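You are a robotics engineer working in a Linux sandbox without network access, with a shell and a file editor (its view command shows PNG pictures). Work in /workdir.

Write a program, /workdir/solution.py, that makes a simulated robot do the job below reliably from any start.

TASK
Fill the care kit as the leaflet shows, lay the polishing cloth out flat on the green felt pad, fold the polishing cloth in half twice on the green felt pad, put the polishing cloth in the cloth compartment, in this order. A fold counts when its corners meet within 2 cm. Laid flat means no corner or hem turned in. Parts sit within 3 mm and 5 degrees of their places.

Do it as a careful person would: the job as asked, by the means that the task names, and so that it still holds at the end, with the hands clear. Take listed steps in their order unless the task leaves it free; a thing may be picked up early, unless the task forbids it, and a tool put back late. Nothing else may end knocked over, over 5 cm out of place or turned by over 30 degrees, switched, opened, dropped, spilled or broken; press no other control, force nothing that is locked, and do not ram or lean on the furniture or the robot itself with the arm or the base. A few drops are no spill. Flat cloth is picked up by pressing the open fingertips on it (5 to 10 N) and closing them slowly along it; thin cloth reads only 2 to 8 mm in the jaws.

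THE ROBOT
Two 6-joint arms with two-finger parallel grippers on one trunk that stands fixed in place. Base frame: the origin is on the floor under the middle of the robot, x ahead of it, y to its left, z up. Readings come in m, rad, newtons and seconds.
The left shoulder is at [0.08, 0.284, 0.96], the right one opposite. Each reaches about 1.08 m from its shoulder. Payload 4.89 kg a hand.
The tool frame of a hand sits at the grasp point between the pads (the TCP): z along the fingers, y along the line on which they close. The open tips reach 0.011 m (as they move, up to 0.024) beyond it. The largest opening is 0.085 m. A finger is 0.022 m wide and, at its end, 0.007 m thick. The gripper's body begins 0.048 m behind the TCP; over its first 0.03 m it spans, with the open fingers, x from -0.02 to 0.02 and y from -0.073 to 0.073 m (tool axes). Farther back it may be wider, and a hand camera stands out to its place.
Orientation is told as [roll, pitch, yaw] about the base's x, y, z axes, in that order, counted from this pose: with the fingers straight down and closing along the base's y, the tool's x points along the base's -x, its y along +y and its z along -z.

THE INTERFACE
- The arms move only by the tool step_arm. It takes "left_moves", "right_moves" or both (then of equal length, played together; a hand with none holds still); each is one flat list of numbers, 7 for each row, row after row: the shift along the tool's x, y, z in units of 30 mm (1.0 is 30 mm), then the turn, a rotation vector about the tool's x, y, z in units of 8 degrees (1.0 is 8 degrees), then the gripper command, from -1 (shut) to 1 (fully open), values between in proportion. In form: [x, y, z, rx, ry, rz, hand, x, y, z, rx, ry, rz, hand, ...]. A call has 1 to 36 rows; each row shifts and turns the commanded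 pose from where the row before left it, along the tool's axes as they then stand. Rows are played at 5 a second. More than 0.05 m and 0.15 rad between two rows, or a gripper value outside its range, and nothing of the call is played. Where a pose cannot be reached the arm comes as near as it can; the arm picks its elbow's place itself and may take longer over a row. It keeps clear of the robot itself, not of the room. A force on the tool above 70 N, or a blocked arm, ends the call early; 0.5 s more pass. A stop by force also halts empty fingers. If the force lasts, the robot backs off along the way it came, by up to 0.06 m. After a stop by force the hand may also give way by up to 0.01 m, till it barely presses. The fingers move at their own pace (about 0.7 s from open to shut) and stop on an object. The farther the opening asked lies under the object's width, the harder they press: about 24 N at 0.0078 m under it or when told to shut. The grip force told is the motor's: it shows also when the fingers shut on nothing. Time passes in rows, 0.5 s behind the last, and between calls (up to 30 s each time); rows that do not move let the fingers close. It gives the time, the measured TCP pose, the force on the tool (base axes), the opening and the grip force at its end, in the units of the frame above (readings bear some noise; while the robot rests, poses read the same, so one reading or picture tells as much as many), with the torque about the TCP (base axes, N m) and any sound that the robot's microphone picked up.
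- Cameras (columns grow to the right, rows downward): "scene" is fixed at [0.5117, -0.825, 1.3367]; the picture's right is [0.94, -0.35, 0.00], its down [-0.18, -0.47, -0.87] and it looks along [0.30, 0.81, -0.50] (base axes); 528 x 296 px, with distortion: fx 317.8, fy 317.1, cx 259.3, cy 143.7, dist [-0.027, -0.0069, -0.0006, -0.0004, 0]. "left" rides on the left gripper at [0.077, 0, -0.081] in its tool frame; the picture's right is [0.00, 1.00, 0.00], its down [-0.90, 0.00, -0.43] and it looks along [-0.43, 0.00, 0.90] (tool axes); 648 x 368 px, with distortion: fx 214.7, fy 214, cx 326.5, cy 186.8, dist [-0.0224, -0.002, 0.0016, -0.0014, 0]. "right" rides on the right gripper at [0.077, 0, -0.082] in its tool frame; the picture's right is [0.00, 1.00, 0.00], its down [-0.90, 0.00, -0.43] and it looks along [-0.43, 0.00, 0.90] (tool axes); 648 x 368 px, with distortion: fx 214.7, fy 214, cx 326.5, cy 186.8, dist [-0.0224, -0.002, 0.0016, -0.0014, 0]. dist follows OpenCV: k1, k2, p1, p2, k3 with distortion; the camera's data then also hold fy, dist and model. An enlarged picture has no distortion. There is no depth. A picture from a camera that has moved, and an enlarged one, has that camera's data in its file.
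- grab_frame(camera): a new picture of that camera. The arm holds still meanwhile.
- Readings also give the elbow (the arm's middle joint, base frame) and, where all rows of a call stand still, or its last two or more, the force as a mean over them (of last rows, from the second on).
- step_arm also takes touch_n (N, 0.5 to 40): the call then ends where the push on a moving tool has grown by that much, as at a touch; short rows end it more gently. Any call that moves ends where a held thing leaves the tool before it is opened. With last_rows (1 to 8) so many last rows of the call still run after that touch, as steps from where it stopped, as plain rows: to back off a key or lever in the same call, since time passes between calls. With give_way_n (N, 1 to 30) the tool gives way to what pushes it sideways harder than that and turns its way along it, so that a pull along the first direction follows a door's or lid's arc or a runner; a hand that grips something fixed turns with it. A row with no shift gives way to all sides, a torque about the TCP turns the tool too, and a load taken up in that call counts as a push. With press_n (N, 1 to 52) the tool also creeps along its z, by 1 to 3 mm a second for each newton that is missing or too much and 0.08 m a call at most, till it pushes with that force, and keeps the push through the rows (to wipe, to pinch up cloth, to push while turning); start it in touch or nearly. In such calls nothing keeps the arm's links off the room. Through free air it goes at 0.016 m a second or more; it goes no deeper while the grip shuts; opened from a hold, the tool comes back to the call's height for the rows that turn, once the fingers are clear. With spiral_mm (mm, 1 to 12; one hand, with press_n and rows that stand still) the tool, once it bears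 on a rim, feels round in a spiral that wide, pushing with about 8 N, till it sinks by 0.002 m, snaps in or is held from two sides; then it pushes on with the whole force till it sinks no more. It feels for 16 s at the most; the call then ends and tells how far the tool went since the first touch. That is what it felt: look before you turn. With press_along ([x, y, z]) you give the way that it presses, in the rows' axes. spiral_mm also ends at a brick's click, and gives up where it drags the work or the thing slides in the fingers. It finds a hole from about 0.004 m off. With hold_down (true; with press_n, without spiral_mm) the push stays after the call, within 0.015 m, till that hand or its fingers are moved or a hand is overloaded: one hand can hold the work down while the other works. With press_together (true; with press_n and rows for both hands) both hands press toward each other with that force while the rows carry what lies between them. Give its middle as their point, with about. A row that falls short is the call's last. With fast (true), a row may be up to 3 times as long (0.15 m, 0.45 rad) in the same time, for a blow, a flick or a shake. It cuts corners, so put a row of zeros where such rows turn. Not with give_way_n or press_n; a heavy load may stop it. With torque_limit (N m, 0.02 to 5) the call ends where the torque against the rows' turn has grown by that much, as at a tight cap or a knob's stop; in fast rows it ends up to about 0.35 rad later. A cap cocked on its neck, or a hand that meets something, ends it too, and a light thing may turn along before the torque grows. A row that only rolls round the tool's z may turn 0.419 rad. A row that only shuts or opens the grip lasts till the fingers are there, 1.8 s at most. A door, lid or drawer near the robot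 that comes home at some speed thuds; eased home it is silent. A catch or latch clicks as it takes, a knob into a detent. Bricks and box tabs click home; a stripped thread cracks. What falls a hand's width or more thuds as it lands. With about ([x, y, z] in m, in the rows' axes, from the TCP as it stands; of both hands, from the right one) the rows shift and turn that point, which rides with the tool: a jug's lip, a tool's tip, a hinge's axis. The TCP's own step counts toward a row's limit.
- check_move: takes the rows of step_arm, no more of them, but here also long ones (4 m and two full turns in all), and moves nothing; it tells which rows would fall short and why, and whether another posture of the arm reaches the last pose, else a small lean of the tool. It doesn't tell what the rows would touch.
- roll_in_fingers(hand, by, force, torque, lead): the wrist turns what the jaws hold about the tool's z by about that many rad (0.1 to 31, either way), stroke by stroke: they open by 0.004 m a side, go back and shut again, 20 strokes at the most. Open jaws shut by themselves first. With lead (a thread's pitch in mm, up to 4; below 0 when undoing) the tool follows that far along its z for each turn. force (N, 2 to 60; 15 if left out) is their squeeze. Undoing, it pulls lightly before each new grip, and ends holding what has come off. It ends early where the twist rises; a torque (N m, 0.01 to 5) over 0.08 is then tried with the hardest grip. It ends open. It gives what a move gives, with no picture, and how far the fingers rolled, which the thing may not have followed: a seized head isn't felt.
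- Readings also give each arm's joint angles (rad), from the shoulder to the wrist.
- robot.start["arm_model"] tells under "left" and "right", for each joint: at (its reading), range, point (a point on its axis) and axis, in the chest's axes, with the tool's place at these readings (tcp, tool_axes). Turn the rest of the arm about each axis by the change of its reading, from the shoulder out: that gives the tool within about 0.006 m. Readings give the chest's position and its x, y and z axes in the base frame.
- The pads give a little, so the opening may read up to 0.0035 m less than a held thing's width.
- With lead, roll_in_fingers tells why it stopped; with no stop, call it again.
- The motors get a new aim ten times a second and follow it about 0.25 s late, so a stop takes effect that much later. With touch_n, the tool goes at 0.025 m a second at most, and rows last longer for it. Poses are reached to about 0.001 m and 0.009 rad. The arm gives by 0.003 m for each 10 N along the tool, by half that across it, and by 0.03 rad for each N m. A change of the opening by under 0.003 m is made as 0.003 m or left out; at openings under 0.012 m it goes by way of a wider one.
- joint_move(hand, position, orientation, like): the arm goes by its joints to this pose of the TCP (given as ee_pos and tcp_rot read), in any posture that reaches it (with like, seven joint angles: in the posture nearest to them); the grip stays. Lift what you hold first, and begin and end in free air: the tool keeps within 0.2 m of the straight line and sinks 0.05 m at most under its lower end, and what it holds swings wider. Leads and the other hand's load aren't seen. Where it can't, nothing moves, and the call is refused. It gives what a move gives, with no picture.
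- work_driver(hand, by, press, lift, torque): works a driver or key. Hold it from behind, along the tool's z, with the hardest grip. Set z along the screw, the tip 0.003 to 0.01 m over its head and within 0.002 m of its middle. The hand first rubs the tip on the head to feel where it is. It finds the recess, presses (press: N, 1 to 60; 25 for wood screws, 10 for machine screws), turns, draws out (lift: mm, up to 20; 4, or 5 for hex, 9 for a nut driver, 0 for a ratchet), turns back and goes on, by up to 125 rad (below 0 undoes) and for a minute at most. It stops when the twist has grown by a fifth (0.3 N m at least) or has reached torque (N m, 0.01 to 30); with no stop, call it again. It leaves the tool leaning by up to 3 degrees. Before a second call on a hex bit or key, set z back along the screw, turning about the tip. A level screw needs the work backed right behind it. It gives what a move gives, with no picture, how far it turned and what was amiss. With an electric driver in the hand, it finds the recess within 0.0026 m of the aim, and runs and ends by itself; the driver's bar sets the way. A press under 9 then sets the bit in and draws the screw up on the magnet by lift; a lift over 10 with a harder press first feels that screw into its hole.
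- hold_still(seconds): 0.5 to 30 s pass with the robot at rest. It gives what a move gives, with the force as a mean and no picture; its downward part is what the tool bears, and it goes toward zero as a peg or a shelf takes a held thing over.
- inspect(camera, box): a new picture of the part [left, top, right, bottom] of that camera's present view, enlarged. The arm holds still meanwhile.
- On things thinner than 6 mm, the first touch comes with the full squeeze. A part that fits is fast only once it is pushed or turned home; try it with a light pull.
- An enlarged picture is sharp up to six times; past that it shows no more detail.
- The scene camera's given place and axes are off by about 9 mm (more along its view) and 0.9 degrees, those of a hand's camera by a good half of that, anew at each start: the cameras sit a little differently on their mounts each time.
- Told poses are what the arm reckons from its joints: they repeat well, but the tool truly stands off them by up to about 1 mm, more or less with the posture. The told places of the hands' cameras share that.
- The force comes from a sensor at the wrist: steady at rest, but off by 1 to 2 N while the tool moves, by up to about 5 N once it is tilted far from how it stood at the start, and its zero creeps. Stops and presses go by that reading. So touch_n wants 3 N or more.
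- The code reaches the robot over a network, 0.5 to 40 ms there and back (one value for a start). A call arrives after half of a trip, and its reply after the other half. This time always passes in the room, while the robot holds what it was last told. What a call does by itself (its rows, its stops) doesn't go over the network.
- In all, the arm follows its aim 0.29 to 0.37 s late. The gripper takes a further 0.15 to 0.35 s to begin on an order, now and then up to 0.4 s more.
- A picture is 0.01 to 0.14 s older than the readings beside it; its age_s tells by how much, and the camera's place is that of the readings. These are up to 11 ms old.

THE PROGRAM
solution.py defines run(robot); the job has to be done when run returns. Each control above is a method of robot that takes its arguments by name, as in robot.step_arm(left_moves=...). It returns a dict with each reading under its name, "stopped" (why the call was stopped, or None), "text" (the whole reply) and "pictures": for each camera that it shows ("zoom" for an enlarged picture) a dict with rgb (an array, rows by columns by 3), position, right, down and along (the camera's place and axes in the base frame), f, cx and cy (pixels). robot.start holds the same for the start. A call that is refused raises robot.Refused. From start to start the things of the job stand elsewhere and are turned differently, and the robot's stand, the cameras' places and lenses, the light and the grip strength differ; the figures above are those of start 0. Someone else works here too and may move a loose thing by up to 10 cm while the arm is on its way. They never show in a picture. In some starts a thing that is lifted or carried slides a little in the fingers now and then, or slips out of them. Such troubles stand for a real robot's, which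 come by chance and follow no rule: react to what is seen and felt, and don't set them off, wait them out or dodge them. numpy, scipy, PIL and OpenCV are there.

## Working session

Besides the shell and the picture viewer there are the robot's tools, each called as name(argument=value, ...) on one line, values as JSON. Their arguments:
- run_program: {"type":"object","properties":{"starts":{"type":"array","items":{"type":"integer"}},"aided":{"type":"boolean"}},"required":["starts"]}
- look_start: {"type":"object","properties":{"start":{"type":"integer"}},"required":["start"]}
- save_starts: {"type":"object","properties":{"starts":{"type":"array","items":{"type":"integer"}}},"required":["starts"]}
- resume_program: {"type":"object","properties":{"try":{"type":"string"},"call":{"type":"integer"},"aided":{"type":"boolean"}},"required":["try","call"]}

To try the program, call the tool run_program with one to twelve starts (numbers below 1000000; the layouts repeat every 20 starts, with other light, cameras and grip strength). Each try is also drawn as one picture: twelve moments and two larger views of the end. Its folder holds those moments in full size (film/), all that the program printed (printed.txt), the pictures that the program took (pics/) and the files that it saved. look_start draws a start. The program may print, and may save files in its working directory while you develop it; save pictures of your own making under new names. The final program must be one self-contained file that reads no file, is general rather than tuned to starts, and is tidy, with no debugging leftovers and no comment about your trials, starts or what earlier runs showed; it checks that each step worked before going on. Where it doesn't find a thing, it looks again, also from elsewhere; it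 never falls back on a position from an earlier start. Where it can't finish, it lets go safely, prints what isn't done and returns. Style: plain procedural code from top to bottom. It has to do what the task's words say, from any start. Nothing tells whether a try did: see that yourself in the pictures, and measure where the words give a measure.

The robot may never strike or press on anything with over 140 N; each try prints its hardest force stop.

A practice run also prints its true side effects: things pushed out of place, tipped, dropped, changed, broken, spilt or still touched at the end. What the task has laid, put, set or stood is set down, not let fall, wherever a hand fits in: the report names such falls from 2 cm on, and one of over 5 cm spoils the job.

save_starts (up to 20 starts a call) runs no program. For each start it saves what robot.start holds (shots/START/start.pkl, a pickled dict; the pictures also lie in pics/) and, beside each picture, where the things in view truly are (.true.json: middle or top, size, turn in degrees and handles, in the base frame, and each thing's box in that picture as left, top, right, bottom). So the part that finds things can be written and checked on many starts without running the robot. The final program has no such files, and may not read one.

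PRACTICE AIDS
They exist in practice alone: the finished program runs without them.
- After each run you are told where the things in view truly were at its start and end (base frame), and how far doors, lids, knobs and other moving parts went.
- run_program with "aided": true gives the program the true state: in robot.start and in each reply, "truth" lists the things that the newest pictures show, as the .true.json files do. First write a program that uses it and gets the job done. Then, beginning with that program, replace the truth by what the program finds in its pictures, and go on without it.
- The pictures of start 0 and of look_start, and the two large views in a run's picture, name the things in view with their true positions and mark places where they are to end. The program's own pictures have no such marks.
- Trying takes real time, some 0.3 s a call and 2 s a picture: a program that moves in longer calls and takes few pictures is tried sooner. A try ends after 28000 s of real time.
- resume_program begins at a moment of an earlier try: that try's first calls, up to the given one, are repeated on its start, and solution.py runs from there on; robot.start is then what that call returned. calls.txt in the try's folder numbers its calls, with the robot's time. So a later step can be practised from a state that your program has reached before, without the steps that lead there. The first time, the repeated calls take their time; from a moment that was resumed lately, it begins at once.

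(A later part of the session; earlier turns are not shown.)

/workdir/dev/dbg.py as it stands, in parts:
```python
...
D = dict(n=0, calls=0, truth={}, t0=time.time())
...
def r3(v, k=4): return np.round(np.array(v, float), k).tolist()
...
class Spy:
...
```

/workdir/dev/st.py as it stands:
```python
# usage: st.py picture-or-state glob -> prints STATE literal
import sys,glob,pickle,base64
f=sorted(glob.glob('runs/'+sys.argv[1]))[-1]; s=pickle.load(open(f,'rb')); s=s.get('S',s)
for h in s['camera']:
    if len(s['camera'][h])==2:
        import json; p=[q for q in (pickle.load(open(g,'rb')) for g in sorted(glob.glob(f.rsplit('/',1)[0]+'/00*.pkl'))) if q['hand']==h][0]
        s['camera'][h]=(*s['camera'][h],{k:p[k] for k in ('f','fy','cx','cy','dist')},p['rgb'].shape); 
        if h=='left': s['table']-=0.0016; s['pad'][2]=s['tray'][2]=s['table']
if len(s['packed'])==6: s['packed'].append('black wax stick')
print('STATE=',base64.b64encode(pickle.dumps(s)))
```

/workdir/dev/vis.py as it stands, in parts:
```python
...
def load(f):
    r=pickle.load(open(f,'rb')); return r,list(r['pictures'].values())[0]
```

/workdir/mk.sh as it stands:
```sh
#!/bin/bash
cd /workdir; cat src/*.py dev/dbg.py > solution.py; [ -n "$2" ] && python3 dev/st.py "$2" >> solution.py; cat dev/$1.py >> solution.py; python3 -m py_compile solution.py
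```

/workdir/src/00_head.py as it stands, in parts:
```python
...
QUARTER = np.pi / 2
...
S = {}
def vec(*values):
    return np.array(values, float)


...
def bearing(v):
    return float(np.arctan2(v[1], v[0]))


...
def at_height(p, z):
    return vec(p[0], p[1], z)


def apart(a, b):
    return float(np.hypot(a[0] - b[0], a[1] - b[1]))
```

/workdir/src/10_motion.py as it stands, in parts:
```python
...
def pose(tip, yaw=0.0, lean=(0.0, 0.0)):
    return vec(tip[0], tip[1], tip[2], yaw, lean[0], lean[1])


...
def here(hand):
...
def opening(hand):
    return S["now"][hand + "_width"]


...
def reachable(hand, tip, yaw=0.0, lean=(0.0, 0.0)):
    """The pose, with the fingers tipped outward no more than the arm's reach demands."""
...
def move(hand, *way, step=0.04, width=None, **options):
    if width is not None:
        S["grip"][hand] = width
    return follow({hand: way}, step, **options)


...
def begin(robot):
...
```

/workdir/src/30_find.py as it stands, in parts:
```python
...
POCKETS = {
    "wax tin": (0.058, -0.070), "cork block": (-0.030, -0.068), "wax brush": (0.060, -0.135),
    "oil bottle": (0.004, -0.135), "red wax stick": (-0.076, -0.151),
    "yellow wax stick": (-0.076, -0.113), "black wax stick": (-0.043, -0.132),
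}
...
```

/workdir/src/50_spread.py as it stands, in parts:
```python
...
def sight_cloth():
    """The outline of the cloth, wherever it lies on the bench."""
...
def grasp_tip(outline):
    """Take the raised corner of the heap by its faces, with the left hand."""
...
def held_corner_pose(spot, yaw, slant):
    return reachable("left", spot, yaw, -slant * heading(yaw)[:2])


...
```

```bash
cd /workdir && cat dev/base.py; for f in e14 e16 e18 e21 e22 e23; do echo "## $f"; cat dev/$f.py; done; cat dev/mp.py
```

```text
import numpy as np, cv2, pickle, time
from scipy.spatial.transform import Rotation as Rot
R0=np.diag([-1.,1.,-1.])
def ori(roll=0,pitch=0,yaw=0): return Rot.from_euler('xyz',[roll,pitch,yaw]).as_matrix()@R0
class S: pass
st=S()
def init(robot):
    st.robot=robot; st.r=robot.start; st.grip={'left':1.,'right':1.}; st.n=0
def pose(h): return np.array(st.r[h+'_ee_pos'],float), ori(*st.r[h+'_tcp_rot'])
def rows_to(h,way,step=0.045,rstep=0.14):
    p,R=pose(h); rows=[]; g=st.grip[h]
    for w in way:
        q,Q=np.array(w[0],float),w[1]
        if Q is None: Q=R
        g1=w[2] if len(w)>2 and w[2] is not None else g
        rv=Rot.from_matrix(R.T@Q).as_rotvec()
        n=max(1,int(np.ceil(max(np.linalg.norm(q-p)/step,np.linalg.norm(rv)/rstep))))
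        d=(q-p)/n
        for i in range(n):
            rows.append(list(R.T@d/0.03)+list(rv/n/np.radians(8))+[g1])
            R=R@Rot.from_rotvec(rv/n).as_matrix()
        p=q; g=g1
    st.grip[h]=g
    return rows
def go(h,p,R=None,g=None,step=0.045,**kw):
    rows=rows_to(h,[(p,R,g)],step)
    for i in range(0,len(rows),36):
        st.r=st.robot.step_arm(**{h+'_moves':[float(x) for r in rows[i:i+36] for x in r]},**kw)
        if st.r['stopped']:
            if 'as was asked' not in st.r['stopped']: print('stopped',st.r['stopped'])
            break
    return st.r
def keep(name,r):
    pickle.dump({k:v for k,v in r.items()},open(name+'.pkl','wb'))
def stretch(h,p,R):
    s=1 if h=='left' else -1
    b=np.array([0.06,0.42*s,0.96]); off=-0.134*s
    w=np.array(p)-0.2421*R[:,2]-b
    r=np.hypot(w[0],w[1]); th=np.arctan2(w[1],w[0])-np.arcsin(off/r)
    n=np.array([-np.sin(th),np.cos(th),0]); a=np.cross(R[:,2],n); a/=np.linalg.norm(a)
    return np.linalg.norm(w-0.1*a-off*n)
def truth(r=None):
    return {t['name']:t for t in (r or st.r)['truth']}
def call(**kw):
    t0=time.time()
    st.r=st.robot.step_arm(**kw); st.n+=1
    return st.r
def flat(rows): return [float(x) for r in rows for x in r]
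def brief(tag,h):
    r=st.r; print(f"{tag:10s} t={r['t']:.1f} p={r[h+'_ee_pos']} rot={r[h+'_tcp_rot']} F={r[h+'_wrist_force']} w={r[h+'_width']} ff={r[h+'_finger_force']}",(r['stopped'] or '')[:70], [l[:150] for l in r['text'].split('\n') if not l.startswith(('chest','left joints','right joints','left_','right_','t:','stopped'))])
def G(w): return float(np.clip(w/0.085*2-1,-1,1))
def both(wl,wr,n,**kw):
    rows={}
    for h,w in (('left',wl),('right',wr)):
        p,R=pose(h); out=[]
        for k,(q,Q,g) in enumerate(w):
            q=np.array(q,float); rv=Rot.from_matrix(R.T@Q).as_rotvec(); m=n[k]; d=(q-p)/m
            for i in range(m):
                out.append(list(R.T@d/0.03)+list(rv/m/np.radians(8))+[g]); R=R@Rot.from_rotvec(rv/m).as_matrix()
            p=q; st.grip[h]=g
        rows[h]=out
    for i in range(0,len(rows['left']),36):
        call(left_moves=flat(rows['left'][i:i+36]),right_moves=flat(rows['right'][i:i+36]),**kw)
        if st.r['stopped']:
            if 'as was asked' not in st.r['stopped']: print('stopped',st.r['stopped'])
            break
def shot(name,cam,box=None,at=None,size=0.3):
    if at is not None:
        if cam=='scene':
            if not hasattr(st,'scene'): st.scene=st.robot.start['pictures'].get('scene') or st.robot.grab_frame(camera='scene')['pictures']['scene']
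            pic=st.scene
        else:
            p,R=pose(cam); pic=dict(position=p+R@[0.077,0,-0.081],right=R@[0,1,0],down=R@[-0.903,0,-0.429],along=R@[-0.429,0,0.903],f=214.7,cx=326.5,cy=186.8)
        d=np.array(at)-pic['position']; z=d@pic['along']; u=pic['f']*(d@pic['right'])/z+pic['cx']; v=pic['f']*(d@pic['down'])/z+pic['cy']; s=pic['f']*size/z/2
        W,H=(528,296) if cam=='scene' else (648,368)
        box=[int(max(0,u-s)),int(max(0,v-s)),int(min(W,u+s)),int(min(H,v+s))]
    r=st.robot.inspect(camera=cam,box=box) if box else st.robot.grab_frame(camera=cam)
    r['state']=st.r; keep(name,r)
    cv2.imwrite(name+'.png',list(r['pictures'].values())[0]['rgb'][...,::-1])
    for t in r.get('truth',[]):
        if 'polishing' in t['name']:
            st.cloth=t; print('   ',name,t['own_corners'],t['top_z'],t['lies_open'])
    return r
def pinch(h,p,R,w=0.04,press=6,rows=8):
    p=np.array(p,float)
    go(h,p+[0,0,0.09],R,G(w))
    go(h,p+[0,0,0.032],R,G(w)); brief('above',h)
    go(h,p+[0,0,0.010],R,G(w),touch_n=4); brief('touch',h)
    rs=[[0]*6+[G(w)]]*2+[[0]*6+[G(w*(1-(i+1)/rows))] for i in range(rows)]+[[0]*6+[-1]]*2
    call(**{h+'_moves':flat(rs)},press_n=press); st.grip[h]=-1; brief('pinch',h)
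def tilt_for(h,p,yaw,lim=0.79,lo=0):
    for t in range(lo,80,2):
        if stretch(h,p,ori(0,-np.radians(t),yaw))<lim: return -np.radians(t)
    return -np.radians(60)
def tips(p,R,ext=0.023):
    return np.array(p,float)-R[:,2]*ext+[0,0,0.011*abs(R[2,0])]
def pinch2(h,p,R,w=0.04,press=6,rows=6):
    q=tips(p,R)
    go(h,q+[0,0,0.07],R,G(w))
    go(h,q+[0,0,0.012],R,G(w))
    go(h,q+[0,0,-0.012],R,G(w),touch_n=4); brief('touch',h)
    rs=[[0]*6+[G(w)]]*1+[[0]*6+[G(w*(1-(i+1)/rows))] for i in range(rows)]+[[0]*6+[-1]]*2
    call(**{h+'_moves':flat(rs)},press_n=press,press_along=[float(x) for x in R.T@[0,0,-1]]); st.grip[h]=-1; brief('pinch',h)
def resume(robot):
    init(robot)
    for h in ('left','right'): st.grip[h]=-1 if st.r[h+'_width']<0.012 else G(st.r[h+'_width'])
def corners(): return np.array(st.cloth['own_corners'])
def release(h,w=0.035,up=0.08):
    p,R=pose(h); go(h,p,R,G(w)); go(h,p+[0,0,up],R,G(w))
def proj(pic,P):
    P=np.asarray(P,float)-pic['position']
    z=P@pic['along']; x=P@pic['right']/z; y=P@pic['down']/z
    if 'dist' in pic:
        k1,k2,p1,p2,k3=pic['dist']; r2=x*x+y*y; k=1+k1*r2+k2*r2*r2+k3*r2**3
        x,y=x*k+2*p1*x*y+p2*(r2+2*x*x), y*k+p1*(r2+2*y*y)+2*p2*x*y
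    return np.stack([pic['f']*x+pic['cx'],pic.get('fy',pic['f'])*y+pic['cy']],-1)
def topview(pic,c,half=0.25,z=0.744,res=0.001):
    g=np.arange(half,-half,-res); X,Y=np.meshgrid(c[0]+g,c[1]+g,indexing='ij')
    uv=proj(pic,np.stack([X,Y,np.full_like(X,z)],-1)).astype(np.float32)
    return cv2.remap(pic['rgb'],uv[...,0],uv[...,1],cv2.INTER_LINEAR)
def top(name,c,h='left',z=1.08,half=0.25,move=True):
    if move:
        x=c[0]-0.02
        while stretch(h,[x,c[1],z],ori())>0.80: x-=0.01
        go(h,[x,c[1],z],ori(),1)
    r=shot(name,h,[176,30,476,280]); im=topview(r['pictures']['zoom'],c,half)
    if hasattr(st,'cloth'):
        for i,q in enumerate(corners()):
            u=(int((c[1]+half-q[1])*1000),int((c[0]+half-q[0])*1000)); cv2.circle(im,u,4,(255,0,255),1); cv2.putText(im,str(i),(u[0]+5,u[1]),0,0.4,(255,0,255))
    cv2.imwrite(name+'_t.png',im[...,::-1]); return r
def rz(a): return np.array([[np.cos(a),-np.sin(a)],[np.sin(a),np.cos(a)]])
BASE={'left':np.array([0.06,0.42]),'right':np.array([0.06,-0.42])}
def hold(h,tip,yaw,lim=0.785):
    d=np.array(tip[:2])-BASE[h]; d/=np.linalg.norm(d)
    for t in np.radians(np.arange(0,66,1)):
        R=Rot.from_rotvec(t*np.array([d[1],-d[0],0])).as_matrix()@ori(0,0,yaw); p=np.array(tip)-0.022*R[:,2]
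        if stretch(h,p,R)<lim: break
    return p,R
def pair(way,step=0.03,**kw):
    wl=[];wr=[];n=[]; last={h:pose(h) for h in BASE}
    for (a,ya),(b,yb) in way:
        new={'left':hold('left',a,ya),'right':hold('right',b,yb)}
        n.append(max(1,int(np.ceil(max(max(np.linalg.norm(new[h][0]-last[h][0])/step,Rot.from_matrix(new[h][1].T@last[h][1]).magnitude()/0.13) for h in BASE)))))
        wl.append((*new['left'],st.grip['left'])); wr.append((*new['right'],st.grip['right'])); last=new
    both(wl,wr,n,**kw)
def tip(h):
    p,R=pose(h); return p+0.022*R[:,2]
def pinch3(h,p,yaw,w=0.035,press=6,rows=5):
    R=ori(0,tilt_for(h,np.array(p)+[0,0,0.03],yaw,0.795),yaw); q=tips(p,R)
    go(h,q+[0,0,0.07]-R[:,2]*0.02,R,G(w))
    go(h,q+[0,0,0.010],R,G(w))
    go(h,q+[0,0,-0.012],R,G(w),touch_n=4)
    rs=[[0]*6+[G(w*(1-(i+1)/rows))] for i in range(rows)]+[[0]*6+[-1]]
    call(**{h+'_moves':flat(rs)},press_n=press,press_along=[float(x) for x in R.T@[0,0,-1]]); st.grip[h]=-1; brief('pinch',h)
def u(a): return np.array([np.cos(a),np.sin(a),0])
def let_go(hs,w=0.03,up=0.08):
    for h in hs: st.grip[h]=G(w)
    call(**{h+'_moves':flat([[0]*6+[G(w)]]*2) for h in hs})
    call(**{h+'_moves':flat([list(pose(h)[1].T@([0,0,up/3]-pose(h)[1][:,2]*0.005)/0.03)+[0,0,0,G(w)]]*3) for h in hs})
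def park(h,P): go(h,[0.6,P[1]-0.33 if h=='right' else P[1]+0.35,1.0],ori())
LAY={0: [0.742, -0.123], 1: [0.743, -0.076], 2: [0.752, -0.131], 3: [0.653, -0.134], 4: [0.689, -0.104], 5: [0.66, -0.166], 6: [0.671, -0.163], 7: [0.669, -0.192], 8: [0.735, -0.18], 9: [0.683, -0.308], 10: [0.698, -0.188], 11: [0.687, -0.068], 12: [0.693, -0.183], 13: [0.644, -0.224], 14: [0.66, -0.125], 15: [0.685, -0.12], 16: [0.695, -0.23], 17: [0.655, -0.197], 18: [0.702, -0.263], 19: [0.748, -0.152]}
def layout():
    c=np.array(truth(st.robot.start)["cork block"]["centre"][:2]); return min(LAY,key=lambda k:np.linalg.norm(c-LAY[k]))
def pinch4(h,p,R,w=0.035,press=6,rows=5,end=0.0):
    q=tips(p,R)
    go(h,q+[0,0,0.07]-R[:,2]*0.02,R,G(w))
    go(h,q+[0,0,0.014],R,G(w))
    go(h,q+[0,0,-0.012],R,G(w),touch_n=4)
    rs=[[0]*6+[G(w+(end-w)*(i+1)/rows)] for i in range(rows)]+[[0]*6+[G(end)]]
    call(**{h+'_moves':flat(rs)},press_n=press,press_along=[float(x) for x in R.T@[0,0,-1]]); st.grip[h]=G(end); brief('pinch',h)
def path(h,pts,step=0.03,**kw):
    rows=rows_to(h,[hold(h,p,y)+(None,) for p,y in pts],step)
    for i in range(0,len(rows),36): call(**{h+'_moves':flat(rows[i:i+36])},**kw)
    if st.r['stopped'] or 'reach' in st.r['text']: brief('PATH',h)
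V=lambda *a: np.array(a,float)
def aim(h,at,dist,yaw,elev):
    a=V(np.cos(elev)*np.cos(yaw),np.cos(elev)*np.sin(yaw),-np.sin(elev)); R=ori(0,-(np.pi/2-elev)+0.443-0.25,yaw)
    return np.array(at)-a*dist-R@[0.077,0,-0.081],R
FLIP=np.diag([-1.,-1.,1.])
def rotz(a): return Rot.from_rotvec([0,0,a]).as_matrix()
def tpath(h,pts,step=0.03,**kw):
    rows=rows_to(h,[(np.array(p)-0.023*R[:,2],R,None) for p,R in pts],step)
    for i in range(0,len(rows),36): call(**{h+'_moves':flat(rows[i:i+36])},**kw)
    if (st.r['stopped'] and 'as was asked' not in st.r['stopped']) or 'reach' in st.r['text']: brief('PATH',h)
def grip(h,w,n=2):
    call(**{h+'_moves':flat([[0]*6+[G(w)]]*n)}); st.grip[h]=G(w)
def pinch5(h,p,R,w=0.03,rows=4,end=0.0,push=0.002):
    q=tips(p,R); dn=list(R.T@[0,0,-push]/0.03)
    tp=np.array(p)+[0,0,0.011*abs(R[2,0])]
    st.grip[h]=G(w); tpath(h,[(tp+[0,0,0.06],R),(tp+[0,0,0.008],R)],step=0.04)
    go(h,q+[0,0,-0.008],R,G(w),touch_n=3); brief('touch',h)
    rs=[dn+[0]*3+[G(w)]]+[[0]*6+[G(w+(end-w)*(i+1)/rows)] for i in range(rows)]+[[0]*6+[G(end)]]
    call(**{h+'_moves':flat(rs)}); st.grip[h]=G(end); brief('pinch',h)
def unpinch(h,w=0.035,rows=4,push=0.0015):
    p,R=pose(h); go(h,p+[0,0,-0.02],R,touch_n=3); dn=list(R.T@[0,0,-push]/0.03)
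    rs=[dn+[0]*3+[st.grip[h]]]+[[0]*6+[G(w*(i+1)/rows)] for i in range(rows)]+[[0]*6+[G(w)]]
    call(**{h+'_moves':flat(rs)}); st.grip[h]=G(w); brief('unpinch',h); go(h,pose(h)[0]+[0,0,0.05])
def unit(v): return v/np.linalg.norm(v)
def duo(way,step=0.03,**kw):
    wl=[];wr=[];n=[]; last={h:pose(h) for h in BASE}
    for a,b in way:
        new={h:(np.array(p)-0.023*R[:,2],R) for h,(p,R) in zip(BASE,(a,b))}
        n.append(max(1,int(np.ceil(max(max(np.linalg.norm(new[h][0]-last[h][0])/step,Rot.from_matrix(new[h][1].T@last[h][1]).magnitude()/0.13) for h in BASE)))))
        wl.append((*new['left'],st.grip['left'])); wr.append((*new['right'],st.grip['right'])); last=new
    both(wl,wr,n,**kw)
    if 'reach' in st.r['text']: brief('DUO','left')
def pinch6(h,p,R,w=0.04,rows=6,push=0.0027,shift=V(0,0,0)):
    q=tips(p,R); dn=list(R.T@[0,0,-push]/0.03)
    tp=np.array(p)+[0,0,0.011*abs(R[2,0])]
    st.grip[h]=G(w); tpath(h,[(tp+[0,0,0.06],R),(tp+[0,0,0.010],R)],step=0.04)
    go(h,q+[0,0,-0.008],R,G(w),touch_n=3)
    rs=[dn+[0]*3+[G(w)]]+[list(R.T@shift/rows/0.03)+[0]*3+[G(w-w*(i+1)/rows)] for i in range(rows)]+[[0]*6+[-1]]
    call(**{h+'_moves':flat(rs)}); st.grip[h]=-1; brief('pinch',h)
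def pinch7(h,p,R,w=0.04,rows=6,press=10):
    q=tips(p,R); tp=np.array(p)+[0,0,0.011*abs(R[2,0])]
    st.grip[h]=G(w); tpath(h,[(tp+[0,0,0.06],R),(tp+[0,0,0.012],R)],step=0.04)
    go(h,q+[0,0,-0.008],R,G(w),touch_n=3)
    al=[float(x) for x in R.T@[0,0,-1]]
    call(**{h+'_moves':flat([[0]*6+[G(w)]]*3)},press_n=press,press_along=al); brief('press',h)
    rs=[[0]*6+[G(w-w*(i+1)/rows)] for i in range(rows)]+[[0]*6+[-1]]
    call(**{h+'_moves':flat(rs)},press_n=press,press_along=al); st.grip[h]=-1; brief('pinch',h)
def lean(yaw,tx,ty=0):
    return Rot.from_rotvec([ty,-tx,0]).as_matrix()@ori(0,0,yaw)
## e14
def run(robot):
    init(robot); t0=time.time()
    T=truth(); c=np.array(T['polishing cloth']['own_corners']); m=np.array(T['polishing cloth']['centre']); P=np.array(T['green felt pad']['top'])
    mode={3:0,4:1,6:2,9:3}[layout()]
    d=(m-c[1])[:2]; d/=np.linalg.norm(d); yaw=np.arctan2(d[1],d[0])+0.1; th=np.radians(38)
    def O(yaw,th): return ori(0,-th,yaw)
    R=O(yaw,th); depth=[0.008,0.013][mode%2]
    p=V(*c[1][:2],0.74+0.011*np.sin(th)+0.002)+depth*u(yaw)
    st.grip['left']=G(0.028)
    tpath('left',[(p-0.08*R[:,2],R),(p-0.04*u(yaw)+[0,0,0.005],R)]); 
    tpath('left',[(p,R)],step=0.01); shot('p0','left',[276,170,376,270])
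    grip('left',0.0); brief('grip','left'); shot('p1','left',[276,170,376,270])
    ex=P[0]-0.2; Y=P[1]+0.06; R2=O(-np.pi/2,[-0.8,-0.3][mode//2])
    tpath('left',[(p+[0.03,0,0.1],O(yaw,0.5)),(V(ex+0.1,Y+0.15,1.12),O(0,0)),(V(ex-0.12,Y,1.12),R2),(V(ex-0.12,Y,0.85),R2),(V(ex-0.03,Y,0.77),R2)])
    go('right',[ex-0.2,Y-0.45,0.90],ori(0,-0.9,1.1))
    shot('h0','right',at=[ex-0.03,Y,0.62],size=0.5)
    tpath('left',[(V(ex+0.12,Y,0.765),R2),(V(ex+0.26,Y,0.765),O(-np.pi/2,-0.3))],step=0.02)
    shot('h1','right',at=[ex+0.05,Y,0.68],size=0.5)
    path('left',[(V(ex+0.42,Y,0.765),-np.pi/2),(V(ex+0.43,Y,0.755),-np.pi/2)],step=0.02)
    let_go(['left'])
    top('t0',P+[0.03,0.05,0]); print(time.time()-t0)
## e16
def unit(v): return v/np.linalg.norm(v)
def run(robot):
    resume(robot); t0=time.time(); P=V(0.795,0.065,0.743); ex=P[0]-0.2
    shot('x','right'); c=corners(); c[:,2]=0.743
    e1=unit(c[1]-c[2]); e3=V(-e1[1],e1[0],0)
    if MODE[0]=='par': p=c[2]+0.031*e3+0.013*e1; yaw=np.arctan2(e3[1],e3[0])-np.pi/2; y2=np.pi/2
    else: p=c[2]+0.031*e1+0.013*e3; yaw=np.arctan2(e1[1],e1[0])-np.pi/2; y2=0
    go('right',[p[0]-0.03,p[1]-0.1,0.88],ori(0,0,yaw))
    pinch5("right",p,ori(0,0,yaw),w=0.042,rows=6,push=0.003); shot("p0","right",[276,170,376,270])
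    d=np.linalg.norm((tip('left')-tip('right'))[:2])-0.003; print('d',d)
    yl=P[1]+0.143-0.008; L=lambda x,z: (V(ex+x,yl,z),-np.pi/2); Rr=lambda x,z: (V(ex+x,yl-d,z),y2)
    if MODE[1]=='drag':
        a=tip('left'); b=tip('right'); way=[]; a0=np.arctan2(*(b-a)[[1,0]])
        for s in (0.25,0.5,0.75,1):
            l=a+(L(0.27,0.76)[0]-a)*s; r=l+d*u(a0+(-np.pi/2-a0)*s); r[2]=0.76
            way.append(((l,-np.pi/2),(r,yaw+(y2-yaw)*s)))
        pair(way+[(L(0.335,0.755),Rr(0.335,0.755))],step=0.02)
    else:
        a=tip('left'); b=tip('right')
        pair([((a+[-0.03,0,0.1],-np.pi/2),(b+[-0.03,0,0.1],yaw)),(L(0.03,0.98),Rr(0.03,0.98)),(L(-0.07,0.95),Rr(-0.07,0.95)),(L(-0.07,0.8),Rr(-0.07,0.8)),(L(0,0.765),Rr(0,0.765)),(L(0.31,0.76),Rr(0.31,0.76)),(L(0.335,0.755),Rr(0.335,0.755))],step=0.025)
    brief('L','left'); brief('R','right')
    let_go(['left','right']); park('right',P)
    top('t0',P); print(time.time()-t0)
## e18
def run(robot):
    resume(robot); t0=time.time(); P=V(0.795,0.065,0.743)
    shot('x','left'); c=corners(); c[:,2]=0.743
    X=unit(c[1]-c[0]+c[2]-c[3]); Y=V(-X[1],X[0],0); yaw=np.arctan2(X[1],X[0])
    Rl=ori(0,0,yaw-np.pi/2); Rr=ori(0,0,yaw+np.pi/2); a=(c[0]+c[1])/2-0.014*Y; b=(c[3]+c[2])/2+0.014*Y
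    pinch6('left',a,Rl,w=0.04); pinch6('right',b,Rr,w=0.04)
    a=tip('left'); b=tip('right')
    W=lambda x,z: ((a+V(x,0,z),Rl),(b+V(x,0,z),Rr))
    duo([W(0,0.08),W(0.05,0.16)],step=0.02); shot('s0','scene',at=P+[0,0,0.05],size=0.4)
    duo([W(0.05,0.135),W(0.02,0.125),W(-0.04,0.08),W(-0.12,0.008)],step=0.015); shot('s1','scene',at=P,size=0.4)
    let_go(['left','right']); park('right',P)
    top('t0',P); c=corners(); c[:,2]=0.743
    m=np.array(st.cloth['centre']); Y=unit(c[1]+c[0]-c[2]-c[3]); m=m+Y*((c.mean(0)-m)@Y); m[2]=0.743; R=ori(0,0,np.arctan2(Y[1],Y[0])-np.pi/2)
    pinch6('left',m,R,w=0.045); a=tip('left')
    tpath('left',[(a+V(0,0,0.08),R),(a+V(0,0.06,0.17),R)],step=0.02); shot('s2','scene',at=a+[0,0,0.05],size=0.4)
    tpath('left',[(a+V(0,0.06+y,z),R) for y,z in [(0,0.135),(-0.03,0.125),(-0.09,0.08),(-0.17,0.008)]],step=0.015); shot('s3','scene',at=a,size=0.4)
    let_go(['left'])
    top('t1',P); print(time.time()-t0)
## e21
def lean(yaw,tx,ty):
    return Rot.from_rotvec([ty,-tx,0]).as_matrix()@ori(0,0,yaw)
def run(robot):
    resume(robot); t0=time.time(); P=V(0.795,0.065,0.743); ex=P[0]-0.2
    a=tip('left'); b=tip('right'); d=np.linalg.norm(a-b); m0=(a+b)/2; print('d',d)
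    xm=ex-0.025+0.145; y0=P[1]-0.11
    def W(x,y,z,ang,t=0.0):
        c=V(x,y,0.745+z); e=u(np.pi/2+ang)*d/2
        return ((c+e,lean(-np.pi/2+ang,0,-t)),(c-e,lean(np.pi/2+ang,0,t)))
    way=[W(m0[0]+(xm-m0[0])*s,m0[1]+(y0-m0[1])*s,0.17,-np.pi/2*s,0.25*s) for s in np.linspace(0.125,1,8)]
    duo(way,step=0.02); brief('rot','left'); brief('rot','right'); shot('s0','scene',at=P+[0,0,0.05],size=0.5)
    duo([W(xm,y0+y,z,-np.pi/2,0.25) for y,z in [(0,0.135),(0.03,0.125),(0.09,0.08),(0.17,0.008)]],step=0.015); brief('lay','left'); shot('s1','scene',at=P,size=0.5)
    let_go(['left','right']); go('right',[0.5,P[1]-0.35,0.95],ori())
    top('t0',P-[0.06,0,0]); print(time.time()-t0)
## e22
def run(robot):
    resume(robot); t0=time.time(); P=V(0.795,0.065,0.743); ex=P[0]-0.2; y=0.074; yw=-np.pi/2
    st.grip['left']=G(0.055)
    tpath('left',[(V(0.7,y,0.9),lean(yw,0)),(V(ex-0.06,y,0.85),lean(yw,0.9)),(V(ex-0.06,y,0.732),lean(yw,1.35)),(V(ex-0.003,y,0.732),lean(yw,1.35))],step=0.04); brief('at','left')
    go('right',[0.6,-0.25,0.90],ori(0,-0.9,1.4))
    shot('c0','right',at=[ex,y,0.74],size=0.25)
    p,R=pose('left'); call(left_moves=flat([list(R.T@V(-0.001,0,0.004)/0.03)+[0,0,0,G(w)] for w in (0.04,0.025,0.01,0)]+[[0]*6+[-1]]*2)); st.grip['left']=-1; brief('grip','left')
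    shot('c1','right',at=[ex,y,0.74],size=0.25)
    hx=0.712; r=0.122
    A=lambda a,t,r=r: (V(hx-r*np.cos(a),y,0.752+r*np.sin(a)),lean(yw,t))
    tpath('left',[A(0.4,1.0),A(0.8,0.7),A(1.2,0.35),A(1.57,0.0)],step=0.02); shot('c2','right',at=[hx,y,0.8],size=0.35)
    tpath('left',[A(1.95,-0.15,0.12),A(2.35,-0.2,0.118)],step=0.02); shot('c3','right',at=[hx+0.05,y,0.8],size=0.35); brief('mid','left')
    tpath('left',[A(2.75,-0.1,0.12),A(3.1,0,0.125)],step=0.02); shot('c4','right',at=[hx+0.05,y,0.78],size=0.35); brief('end','left')
    let_go(['left'],w=0.04); shot('c5','right',at=[hx+0.05,y,0.78],size=0.35)
    go('right',[0.5,P[1]-0.35,0.95],ori())
    top('t0',P); print(time.time()-t0)
## e23
def run(robot):
    resume(robot); t0=time.time(); P=V(0.795,0.065,0.743); C=V(0.862,-0.25,0.746); y=0.068; yw=np.pi/2
    go('left',[0.78,0.36,0.86],ori(0,-0.9,-1.7),1)
    shot('c0','left',at=[0.73,y,0.75],size=0.12)
    th=np.radians(35); R=lean(yw,th); cl=V(np.cos(th),0,np.sin(th)); w=0.034; nose=0.717
    foot=V(nose-0.004,y,0.743+0.007*np.sin(th)+0.0012)
    st.grip['right']=G(w); ext=0.003*R[:,2]
    tpath('right',[(V(0.65,y,0.88),R),(foot+cl*w/2+ext+V(-0.01,0,0.01),R),(foot+cl*w/2+ext+V(-0.01,0,0),R)],step=0.04)
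    tpath('right',[(foot+cl*w/2+ext+V(0.008,0,0),R)],step=0.005); brief('at','right')
    shot('c1','left',at=[0.73,y,0.75],size=0.12)
    p,R=pose('right'); call(right_moves=flat([list(R.T@V(0.002,0,-0.0005)/0.03)+[0,0,0,G(w*(1-k/4))] for k in (1,2,3,4)]+[[0]*6+[-1]]*2)); st.grip['right']=-1; brief('grip','right')
    shot('c2','left',at=[0.73,y,0.75],size=0.12)
    a=tip('right')
    tpath('right',[(a+V(0.02,0,0.08),lean(yw,0.3)),(a+V(0.08,0,0.19),lean(yw,0.1))],step=0.02); shot('s0','scene',at=a+[0.08,0,0.1],size=0.35); brief('up','right')
    tpath('right',[(V(C[0]+0.075,C[1],0.96),lean(yw,0.1))],step=0.025)
    tpath('right',[(C+V(x,0,z),lean(yw,t)) for x,z,t in [(0.075,0.145,0.1),(0.05,0.128,0.2),(0,0.085,0.3),(-0.068,0.015,0.3)]],step=0.015); shot('s1','scene',at=C,size=0.35); brief('lay','right')
    let_go(['right'],w=0.025)
    top('t0',C,h='right'); shot('s2','scene',at=C,size=0.3); print(time.time()-t0)
import cv2,numpy as np,sys,glob,pickle
# usage: mp.py cols width glob...   (pkl pictures, turned upright)
cols=int(sys.argv[1]); W=int(sys.argv[2]); ims=[]
for g in sys.argv[3:]:
    for f in sorted(glob.glob('runs/'+g+'.pkl')):
        im=np.ascontiguousarray(pickle.load(open(f,'rb'))['rgb'][::-1,::-1,::-1]); h,w=im.shape[:2]
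        im=cv2.resize(im,(W,int(W*368/648)),interpolation=cv2.INTER_AREA); cv2.putText(im,f[5:-4].replace('_start',' '),(3,12),0,0.4,(255,0,255)); ims.append(im)
while len(ims)%cols: ims.append(ims[0]*0)
cv2.imwrite('v/a.png',np.vstack([np.hstack(ims[i:i+cols]) for i in range(0,len(ims),cols)]))
```

```bash
cd /workdir && cat runs/035_start40/log.txt | cut -c1-260; cat runs/035_start40/printed.txt; ls runs/035_start40; nproc; free -g
```

```text
#1 t=180.2 spread_cloth/park r q=[0.6438, -0.2855, 0.9909, 0.005, 0.003, 0.002] F=[0.6, -0.6, -0.4] w=0.0237  
#2 t=182.5 spread_cloth/sight_cloth l q=[0.7933, 0.4969, 1.0103, 0.004, 0.0, -0.003] F=[0.5, -0.6, -0.6] w=0.0  
#3 PIC 001_wrapped left
   cloth ([[0.846, 0.575, 0.741], [0.845, 0.498, 0.75], [1.034, 0.529, 0.741], [0.968, 0.628, 0.742]], 0.802, 0.3)
#4 t=185.0 grasp_tip/look_down l q=[0.91, 0.5285, 0.8812, 0.004, 0.003, 0.003] F=[0.0, 0.3, -0.8] w=0.0  
#5 PIC 002_wrapped left
   cloth ([[0.846, 0.575, 0.741], [0.845, 0.498, 0.75], [1.034, 0.529, 0.741], [0.968, 0.628, 0.742]], 0.802, 0.3)
#6 t=188.5 spread_cloth/grasp_tip l q=[0.8301, 0.4776, 0.7537, 0.8753, 0.4242, 0.5056] F=[0.3, -0.9, -1.1] w=0.0282  
#7 t=190.1 spread_cloth/grasp_tip l q=[0.8567, 0.5089, 0.749, 0.8767, 0.4241, 0.5122] F=[0.1, -0.5, -1.3] w=0.0282  
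#8 t=191.7 grasp_tip/set_grip l q=[0.8568, 0.5088, 0.7491, 0.8767, 0.4241, 0.5122] F=[0.2, -0.8, -1.1] w=0.0016  
#9 t=199.6 spread_cloth/draw_over_edge l q=[0.5255, 0.0643, 0.9047, -1.068, -0.2406, 0.4451] F=[0.5, 0.6, 0.2] w=0.0016  
#10 t=201.6 spread_cloth/draw_over_edge l q=[0.6149, 0.0654, 0.7707, -1.0675, -0.2424, 0.4441] F=[0.4, 0.5, 0.4] w=0.0016  
#11 SPY hang ([[0.586, 0.026, 0.505], [0.613, 0.069, 0.788], [0.618, 0.093, 0.536], [0.655, -0.006, 0.394]], 0.788, 0.16)
#12 t=204.4 spread_cloth/draw_over_edge l q=[0.7999, 0.0661, 0.7615, -1.3331, -0.1268, 0.3912] F=[-25.6, 4.4, -2.3] w=0.0016  
#13 SPY half ([[0.615, 0.038, 0.665], [0.799, 0.071, 0.778], [0.645, 0.153, 0.685], [0.601, -0.044, 0.546]], 0.778, 0.26)
#14 t=205.8 spread_cloth/draw_over_edge l q=[0.8127, 0.089, 0.7552, -1.2986, -0.1604, 0.3407] F=[-12.6, 0.5, -0.7] w=0.0013 stopped in row 4 (left hand): the force on the tool passed its limit at 80 N (the readings ['stops so far: 1, the hardest at 80 N']
#15 t=208.0 spread_cloth r q=[0.735, -0.0468, 0.9842, 0.0047, 0.0868, 0.0613] F=[-0.5, -0.2, -0.6] w=0.0  ['right hand out of reach, approached as far as the arm can: row 6 (row 6: the arm would meet the other arm; short by 0.03 m and 0.017 rad)', 'stops so fa
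#16 PIC 005_wrapped right
   cloth ([[0.618, 0.04, 0.676], [0.813, 0.087, 0.764], [0.637, 0.159, 0.698], [0.606, -0.039, 0.553]], 0.769, 0.28)
   wings [0.192, 0.129, 0.024, 0.533]
#17 t=210.9 spread_cloth/park r q=[0.6445, -0.2835, 0.9847, 0.0041, 0.0159, 0.0161] F=[0.1, -0.3, -0.4] w=0.0  ['stops so far: 1, the hardest at 80 N']
#18 t=218.9 spread_cloth/draw_over_edge l q=[0.5236, 0.064, 1.0897, 2.0702, 0.257, -0.4408] F=[-0.2, -1.5, -1.9] w=0.0013  ['stops so far: 1, the hardest at 80 N']
#19 t=222.3 spread_cloth/draw_over_edge l q=[0.6192, 0.0642, 0.7683, 2.0766, 0.2573, -0.4382] F=[-0.6, -1.4, -0.6] w=0.0013  ['stops so far: 1, the hardest at 80 N']
#20 SPY hang ([[0.64, 0.092, 0.49], [0.617, 0.067, 0.777], [0.633, 0.068, 0.502], [0.558, 0.061, 0.365]], 0.777, 0.15)
#21 t=228.3 spread_cloth/draw_over_edge l q=[0.8082, 0.065, 0.7657, 0.2497, -0.3507, -0.1141] F=[-1.0, 0.8, 0.0] w=0.0013  ['stops so far: 1, the hardest at 80 N']
#22 SPY half ([[0.642, -0.105, 0.701], [0.81, 0.066, 0.774], [0.64, 0.142, 0.667], [0.618, 0.092, 0.525]], 0.774, 0.37)
#23 t=234.6 spread_cloth/draw_over_edge l q=[0.9661, 0.3538, 0.7642, -0.7865, 0.0234, 0.0502] F=[0.0, -0.7, 0.2] w=0.0013  ['stops so far: 1, the hardest at 80 N']
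#24 t=237.9 spread_cloth r q=[0.7963, 0.1148, 0.9798, 0.0073, 0.1475, 0.0994] F=[0.0, -0.6, -0.2] w=0.0  ['stops so far: 1, the hardest at 80 N']
#25 PIC 008_wrapped right
   cloth ([[0.933, 0.09, 0.744], [0.964, 0.353, 0.772], [0.791, 0.234, 0.744], [0.656, 0.155, 0.746]], 0.78, 0.75)
   wings [0.368, 0.11, 0.202, 0.58]
#26 t=241.4 spread_cloth/park r q=[0.6432, -0.2841, 0.9884, -0.0, -0.002, 0.005] F=[0.0, -0.2, 0.0] w=0.0  ['stops so far: 1, the hardest at 80 N']
#27 t=249.3 spread_cloth/draw_over_edge l q=[0.5245, 0.0656, 0.8773, 1.0845, -0.2335, -0.4455] F=[-0.3, -0.3, -0.3] w=0.0013  ['stops so far: 1, the hardest at 80 N']
#28 t=251.1 spread_cloth/draw_over_edge l q=[0.614, 0.0655, 0.7707, 1.084, -0.2353, -0.4446] F=[-0.7, -0.8, -0.3] w=0.0013  ['stops so far: 1, the hardest at 80 N']
#29 SPY hang ([[0.589, 0.092, 0.488], [0.616, 0.069, 0.779], [0.661, 0.111, 0.507], [0.668, 0.075, 0.367]], 0.779, 0.15)
#30 t=255.9 spread_cloth/draw_over_edge l q=[0.8089, 0.066, 0.7658, -0.2373, -0.2772, 0.041] F=[-0.5, 0.4, -0.1] w=0.0013  ['stops so far: 1, the hardest at 80 N']
#31 SPY half ([[0.601, -0.065, 0.695], [0.811, 0.066, 0.774], [0.641, 0.267, 0.742], [0.606, 0.094, 0.532]], 0.774, 0.44)
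#32 t=261.4 spread_cloth/draw_over_edge l q=[0.9654, 0.3534, 0.766, -0.7845, 0.0247, 0.0516] F=[0.3, -0.7, -0.9] w=0.0013  ['stops so far: 1, the hardest at 80 N']
#33 t=264.2 spread_cloth r q=[0.7976, 0.1155, 0.9804, 0.0027, 0.147, 0.1046] F=[0.5, -0.2, -0.3] w=0.0  ['stops so far: 1, the hardest at 80 N']
#34 PIC 011_wrapped right
   cloth ([[0.952, 0.086, 0.745], [0.966, 0.353, 0.774], [0.731, 0.399, 0.744], [0.673, 0.124, 0.746]], 0.774, 0.89)
   wings [0.372, 0.181, 0.203, 0.665]
#35 t=267.8 spread_cloth/park r q=[0.6445, -0.2841, 0.9901, 0.0, -0.002, -0.004] F=[0.2, -0.2, -0.4] w=0.0  ['stops so far: 1, the hardest at 80 N']
#36 t=268.8 spread_cloth l q=[0.9658, 0.3541, 0.7564, -0.7845, 0.0282, 0.0538] F=[-1.9, 0.3, 4.4] w=0.0013  ['stops so far: 1, the hardest at 80 N']
#37 t=271.0 let_go/set_grip l q=[0.9658, 0.3542, 0.7563, -0.7845, 0.0261, 0.0531] F=[-0.2, -0.5, -0.2] w=0.0304  ['stops so far: 1, the hardest at 80 N']
#38 t=272.4 spread_cloth/let_go l q=[0.9657, 0.3527, 0.8478, -0.7845, 0.0261, 0.0531] F=[0.1, -0.4, -1.2] w=0.0301  ['stops so far: 1, the hardest at 80 N']
#39 t=274.4 spread_cloth/look_down l q=[0.8148, 0.2159, 0.9809, -0.004, 0.0, 0.002] F=[0.1, -0.8, -1.0] w=0.0  ['stops so far: 1, the hardest at 80 N']
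#40 PIC 012_wrapped left
   cloth ([[0.953, 0.088, 0.744], [1.006, 0.366, 0.761], [0.733, 0.402, 0.744], [0.675, 0.126, 0.746]], 0.761, 0.91)
274.4 700
001_wrapped.pkl
002_wrapped.pkl
003_spy_hang.pkl
004_spy_half.pkl
005_wrapped.pkl
006_spy_hang.pkl
007_spy_half.pkl
008_wrapped.pkl
009_spy_hang.pkl
010_spy_half.pkl
011_wrapped.pkl
012_wrapped.pkl
calls.txt
film
film.png
log.txt
pics
printed.txt
solution.py
2
               total        used        free      shared  buff/cache   available
Mem:               3           0           3           0           0           3
Swap:              0           0           0
```

```bash
cd /workdir && python3 dev/mp.py 3 466 '035_start40/0*'
```

```text
(no output)
```

View /workdir/v/a.png

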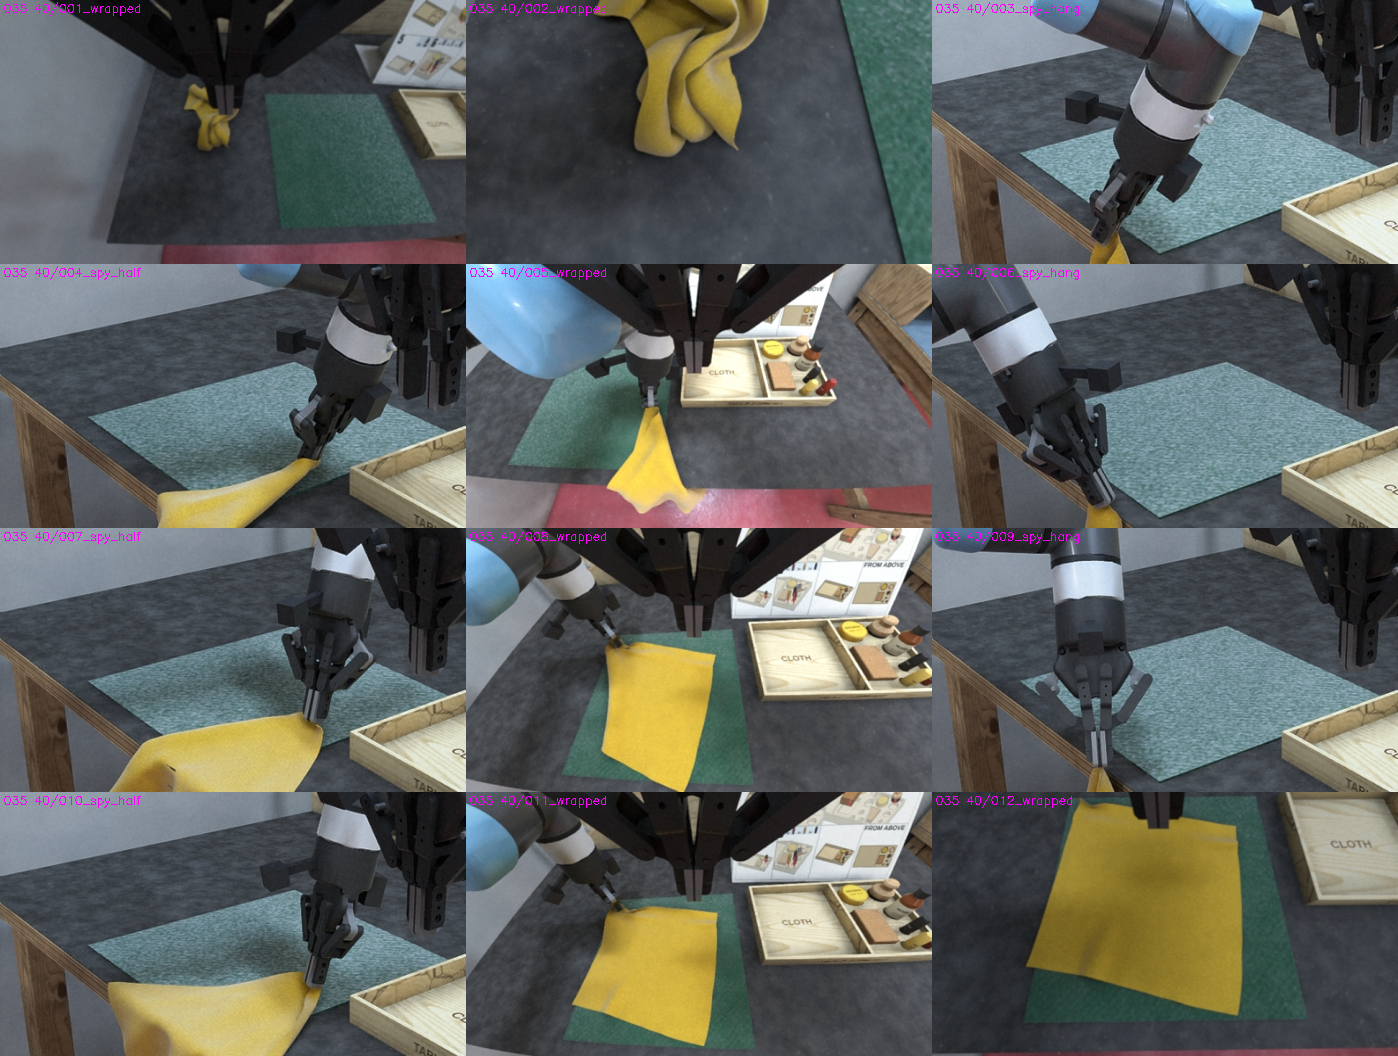

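```bash
cd /workdir && for r in 018_start3 018_start9 022_start9 023_start9 026_start9 029_start9 030_start9 031_start9; do echo "# $r"; grep -E "^ +(t0|t1|x) " runs/$r/printed.txt | cut -c1-200; done; python3 - <<'E'
import json,glob
t=json.load(open('shots/0/pics/'+[f for f in __import__('os').listdir('shots/0/pics') if f.endswith('left.true.json')][0]))
for x in t['things']:
    if 'cloth' in x['name'] or 'pad' in x['name']: print(x)
print({k:v for k,v in t.items() if k!='things'})
E
```

```text
# 018_start3
    t0 [[0.824, 0.401, 0.741], [1.043, 0.222, 0.751], [0.843, 0.02, 0.744], [0.633, 0.205, 0.744]] 0.757 0.92
# 018_start9
    t0 [[0.849, 0.31, 0.745], [1.053, 0.112, 0.745], [0.84, -0.077, 0.744], [0.64, 0.123, 0.744]] 0.753 0.94
# 022_start9
    x [[0.665, 0.309, 0.744], [0.855, 0.131, 0.775], [0.673, -0.078, 0.744], [0.581, 0.116, 0.62]] 0.776 0.79
    t0 [[0.659, 0.199, 0.747], [0.947, 0.213, 0.746], [0.957, -0.07, 0.744], [0.681, -0.094, 0.744]] 0.755 0.95
# 023_start9
    x [[0.665, 0.309, 0.744], [0.855, 0.131, 0.775], [0.673, -0.078, 0.744], [0.581, 0.116, 0.62]] 0.776 0.79
    t0 [[0.662, 0.221, 0.747], [0.95, 0.21, 0.745], [0.942, -0.064, 0.744], [0.648, -0.07, 0.744]] 0.759 0.97
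# 026_start9
    x [[0.662, 0.221, 0.747], [0.95, 0.21, 0.745], [0.942, -0.064, 0.744], [0.648, -0.07, 0.744]] 0.759 0.97
    t0 [[0.813, 0.22, 0.744], [0.82, 0.21, 0.746], [0.807, -0.081, 0.745], [0.804, -0.076, 0.744]] 0.768 0.49
    t1 [[0.755, 0.187, 0.744], [0.827, 0.083, 0.744], [0.818, 0.085, 0.744], [0.8, -0.004, 0.744]] 0.791 0.25
# 029_start9
    t0 [[0.858, -0.002, 0.744], [0.855, -0.002, 0.746], [0.57, 0.0, 0.721], [0.57, 0.017, 0.724]] 0.761 0.49
# 030_start9
    t0 [[0.857, -0.002, 0.744], [0.855, -0.004, 0.745], [0.871, -0.004, 0.744], [0.868, 0.012, 0.753]] 0.765 0.27
# 031_start9
    t0 [[0.913, -0.324, 0.747], [0.916, -0.32, 0.747], [0.925, -0.322, 0.747], [0.921, -0.304, 0.755]] 0.766 0.26
{'name': 'polishing cloth', 'centre': [0.948, 0.533, 0.757], 'corners': [[1.071, 0.497, 0.75], [1.033, 0.608, 0.766], [0.846, 0.575, 0.741], [0.845, 0.498, 0.75]], 'top_z': 0.802, 'own_corners': [[0.846, 0.575, 0.741], [0.845, 0.498, 0.75], [1.034, 0.529, 0.741], [0.968, 0.628, 0.742]], 'lies_open': 0.3, 'box': [365, 229, 419, 302]}
{'name': 'green felt pad', 'top': [0.845, 0.215, 0.743], 'size': [0.346, 0.346], 'yaw': -90.0}
{'name': 'cloth compartment', 'top': [0.912, -0.1, 0.746], 'size': [0.19, 0.19], 'yaw': -90.0}
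{'time_s': 0.0}
```

```bash
cd /workdir && cat >> dev/dbg.py <<'E'
def quick(robot):
    begin(Spy(robot)); T = {t['name']: t for t in robot.start['truth']}; p = T['green felt pad']['top']
    S.update(pad=vec(p[0], p[1], 0.74, 0), table=0.74, edge=p[0] - 0.2, tray=vec(p[0] + 0.067, p[1] - 0.385, 0.74, 0), packed=[], loose={}, pockets=POCKETS, end=-0.6)
    c = T['cork block']['centre']; D['seed'] = int(robot.start['pictures']['scene']['rgb'].sum()) % 100000
def peek(cam='scene', box=(100, 90, 300, 210), tag=None):
    r = S['robot'].r.inspect(camera=cam, box=list(box)); D['calls'] += 1
    if tag: D['n'] += 1; pickle.dump(dict(rgb=r['pictures']['zoom']['rgb'][::-1,::-1]), open(f"{D['n']:03d}_spy_{tag}.pkl", 'wb'))
    return {t['name']: t for t in r.get('truth') or []}.get('polishing cloth')
E
cat > dev/r_draws.py <<'E'
def state(t):
    c = np.array(t['own_corners']); h = here('left')[:3]; k = np.linalg.norm(c - h, axis=1).argmin()
    return c[k], c[(k + 1) % 4], c[(k + 2) % 4], c[(k + 3) % 4]
def run(robot):
    quick(robot); rng = np.random.default_rng(D['seed'])
    move('right', pose(vec(S['edge'] - 0.1, S['pad'][1] - 0.55, 1.0)))
    print('grasp', grasp_tip(sight_cloth()), opening('left'))
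    x, y, high, low = S['edge'], S['pad'][1] + 0.06, S['table'] + 0.38, S['table'] + 0.02
    yaw = -QUARTER
    for k in range(7):
        slant = rng.choice([0.35, 0.8]); start = here('left')
        move("left", reachable("left", at_height(start, S["table"] + 0.13) * 0.9 + 0.1 * vec(x, y, high), start[3], start[4:] / 2),
         pose(vec(x + 0.1, (start[1] + y) / 2, high), (start[3] + yaw) / 2), held_corner_pose(vec(x - 0.12, y, high), yaw, slant),
         held_corner_pose(vec(x - 0.12, y, low + 0.13), yaw, slant), step=0.035)
        a, w1, tail, w2 = state(peek(box=(60, 60, 260, 200)))
        s0 = np.degrees(bearing((w1 + w2) / 2 - (a + tail) / 2)); g0 = apart(w1, w2)
        move('left', held_corner_pose(vec(x - 0.035, y, low + 0.005), yaw, slant), step=0.02)
        a, w1, tail, w2 = state(peek(box=(60, 60, 260, 200)))
        s1 = np.degrees(bearing((w1 + w2) / 2 - (a + tail) / 2)); g1 = apart(w1, w2)
        ok = move('left', held_corner_pose(vec(x + 0.12, y, low), yaw, slant), step=0.02)
        ok = ok and move('left', held_corner_pose(vec(x + 0.28, y, low), yaw, 0.4), step=0.02)
        t = peek(box=(60, 70, 300, 205), tag=f'd{k}'); a, w1, tail, w2 = state(t)
        print(f"draw {k} yaw {yaw:.2f} slant {slant} seam {s0:.0f}/{s1:.0f} gap {g0:.3f}/{g1:.3f} ok {ok} open {t['lies_open']} w1 {r3(w1 - a, 3)} w2 {r3(w2 - a, 3)} tail {r3(tail - a, 3)} F {S['now']['left_wrist_force']} w {opening('left')} t {time.time() - D['t0']:.0f}")
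        if rng.random() < 0.7: yaw = -yaw
E
./mk.sh r_draws && echo ok
```

```text
ok
```

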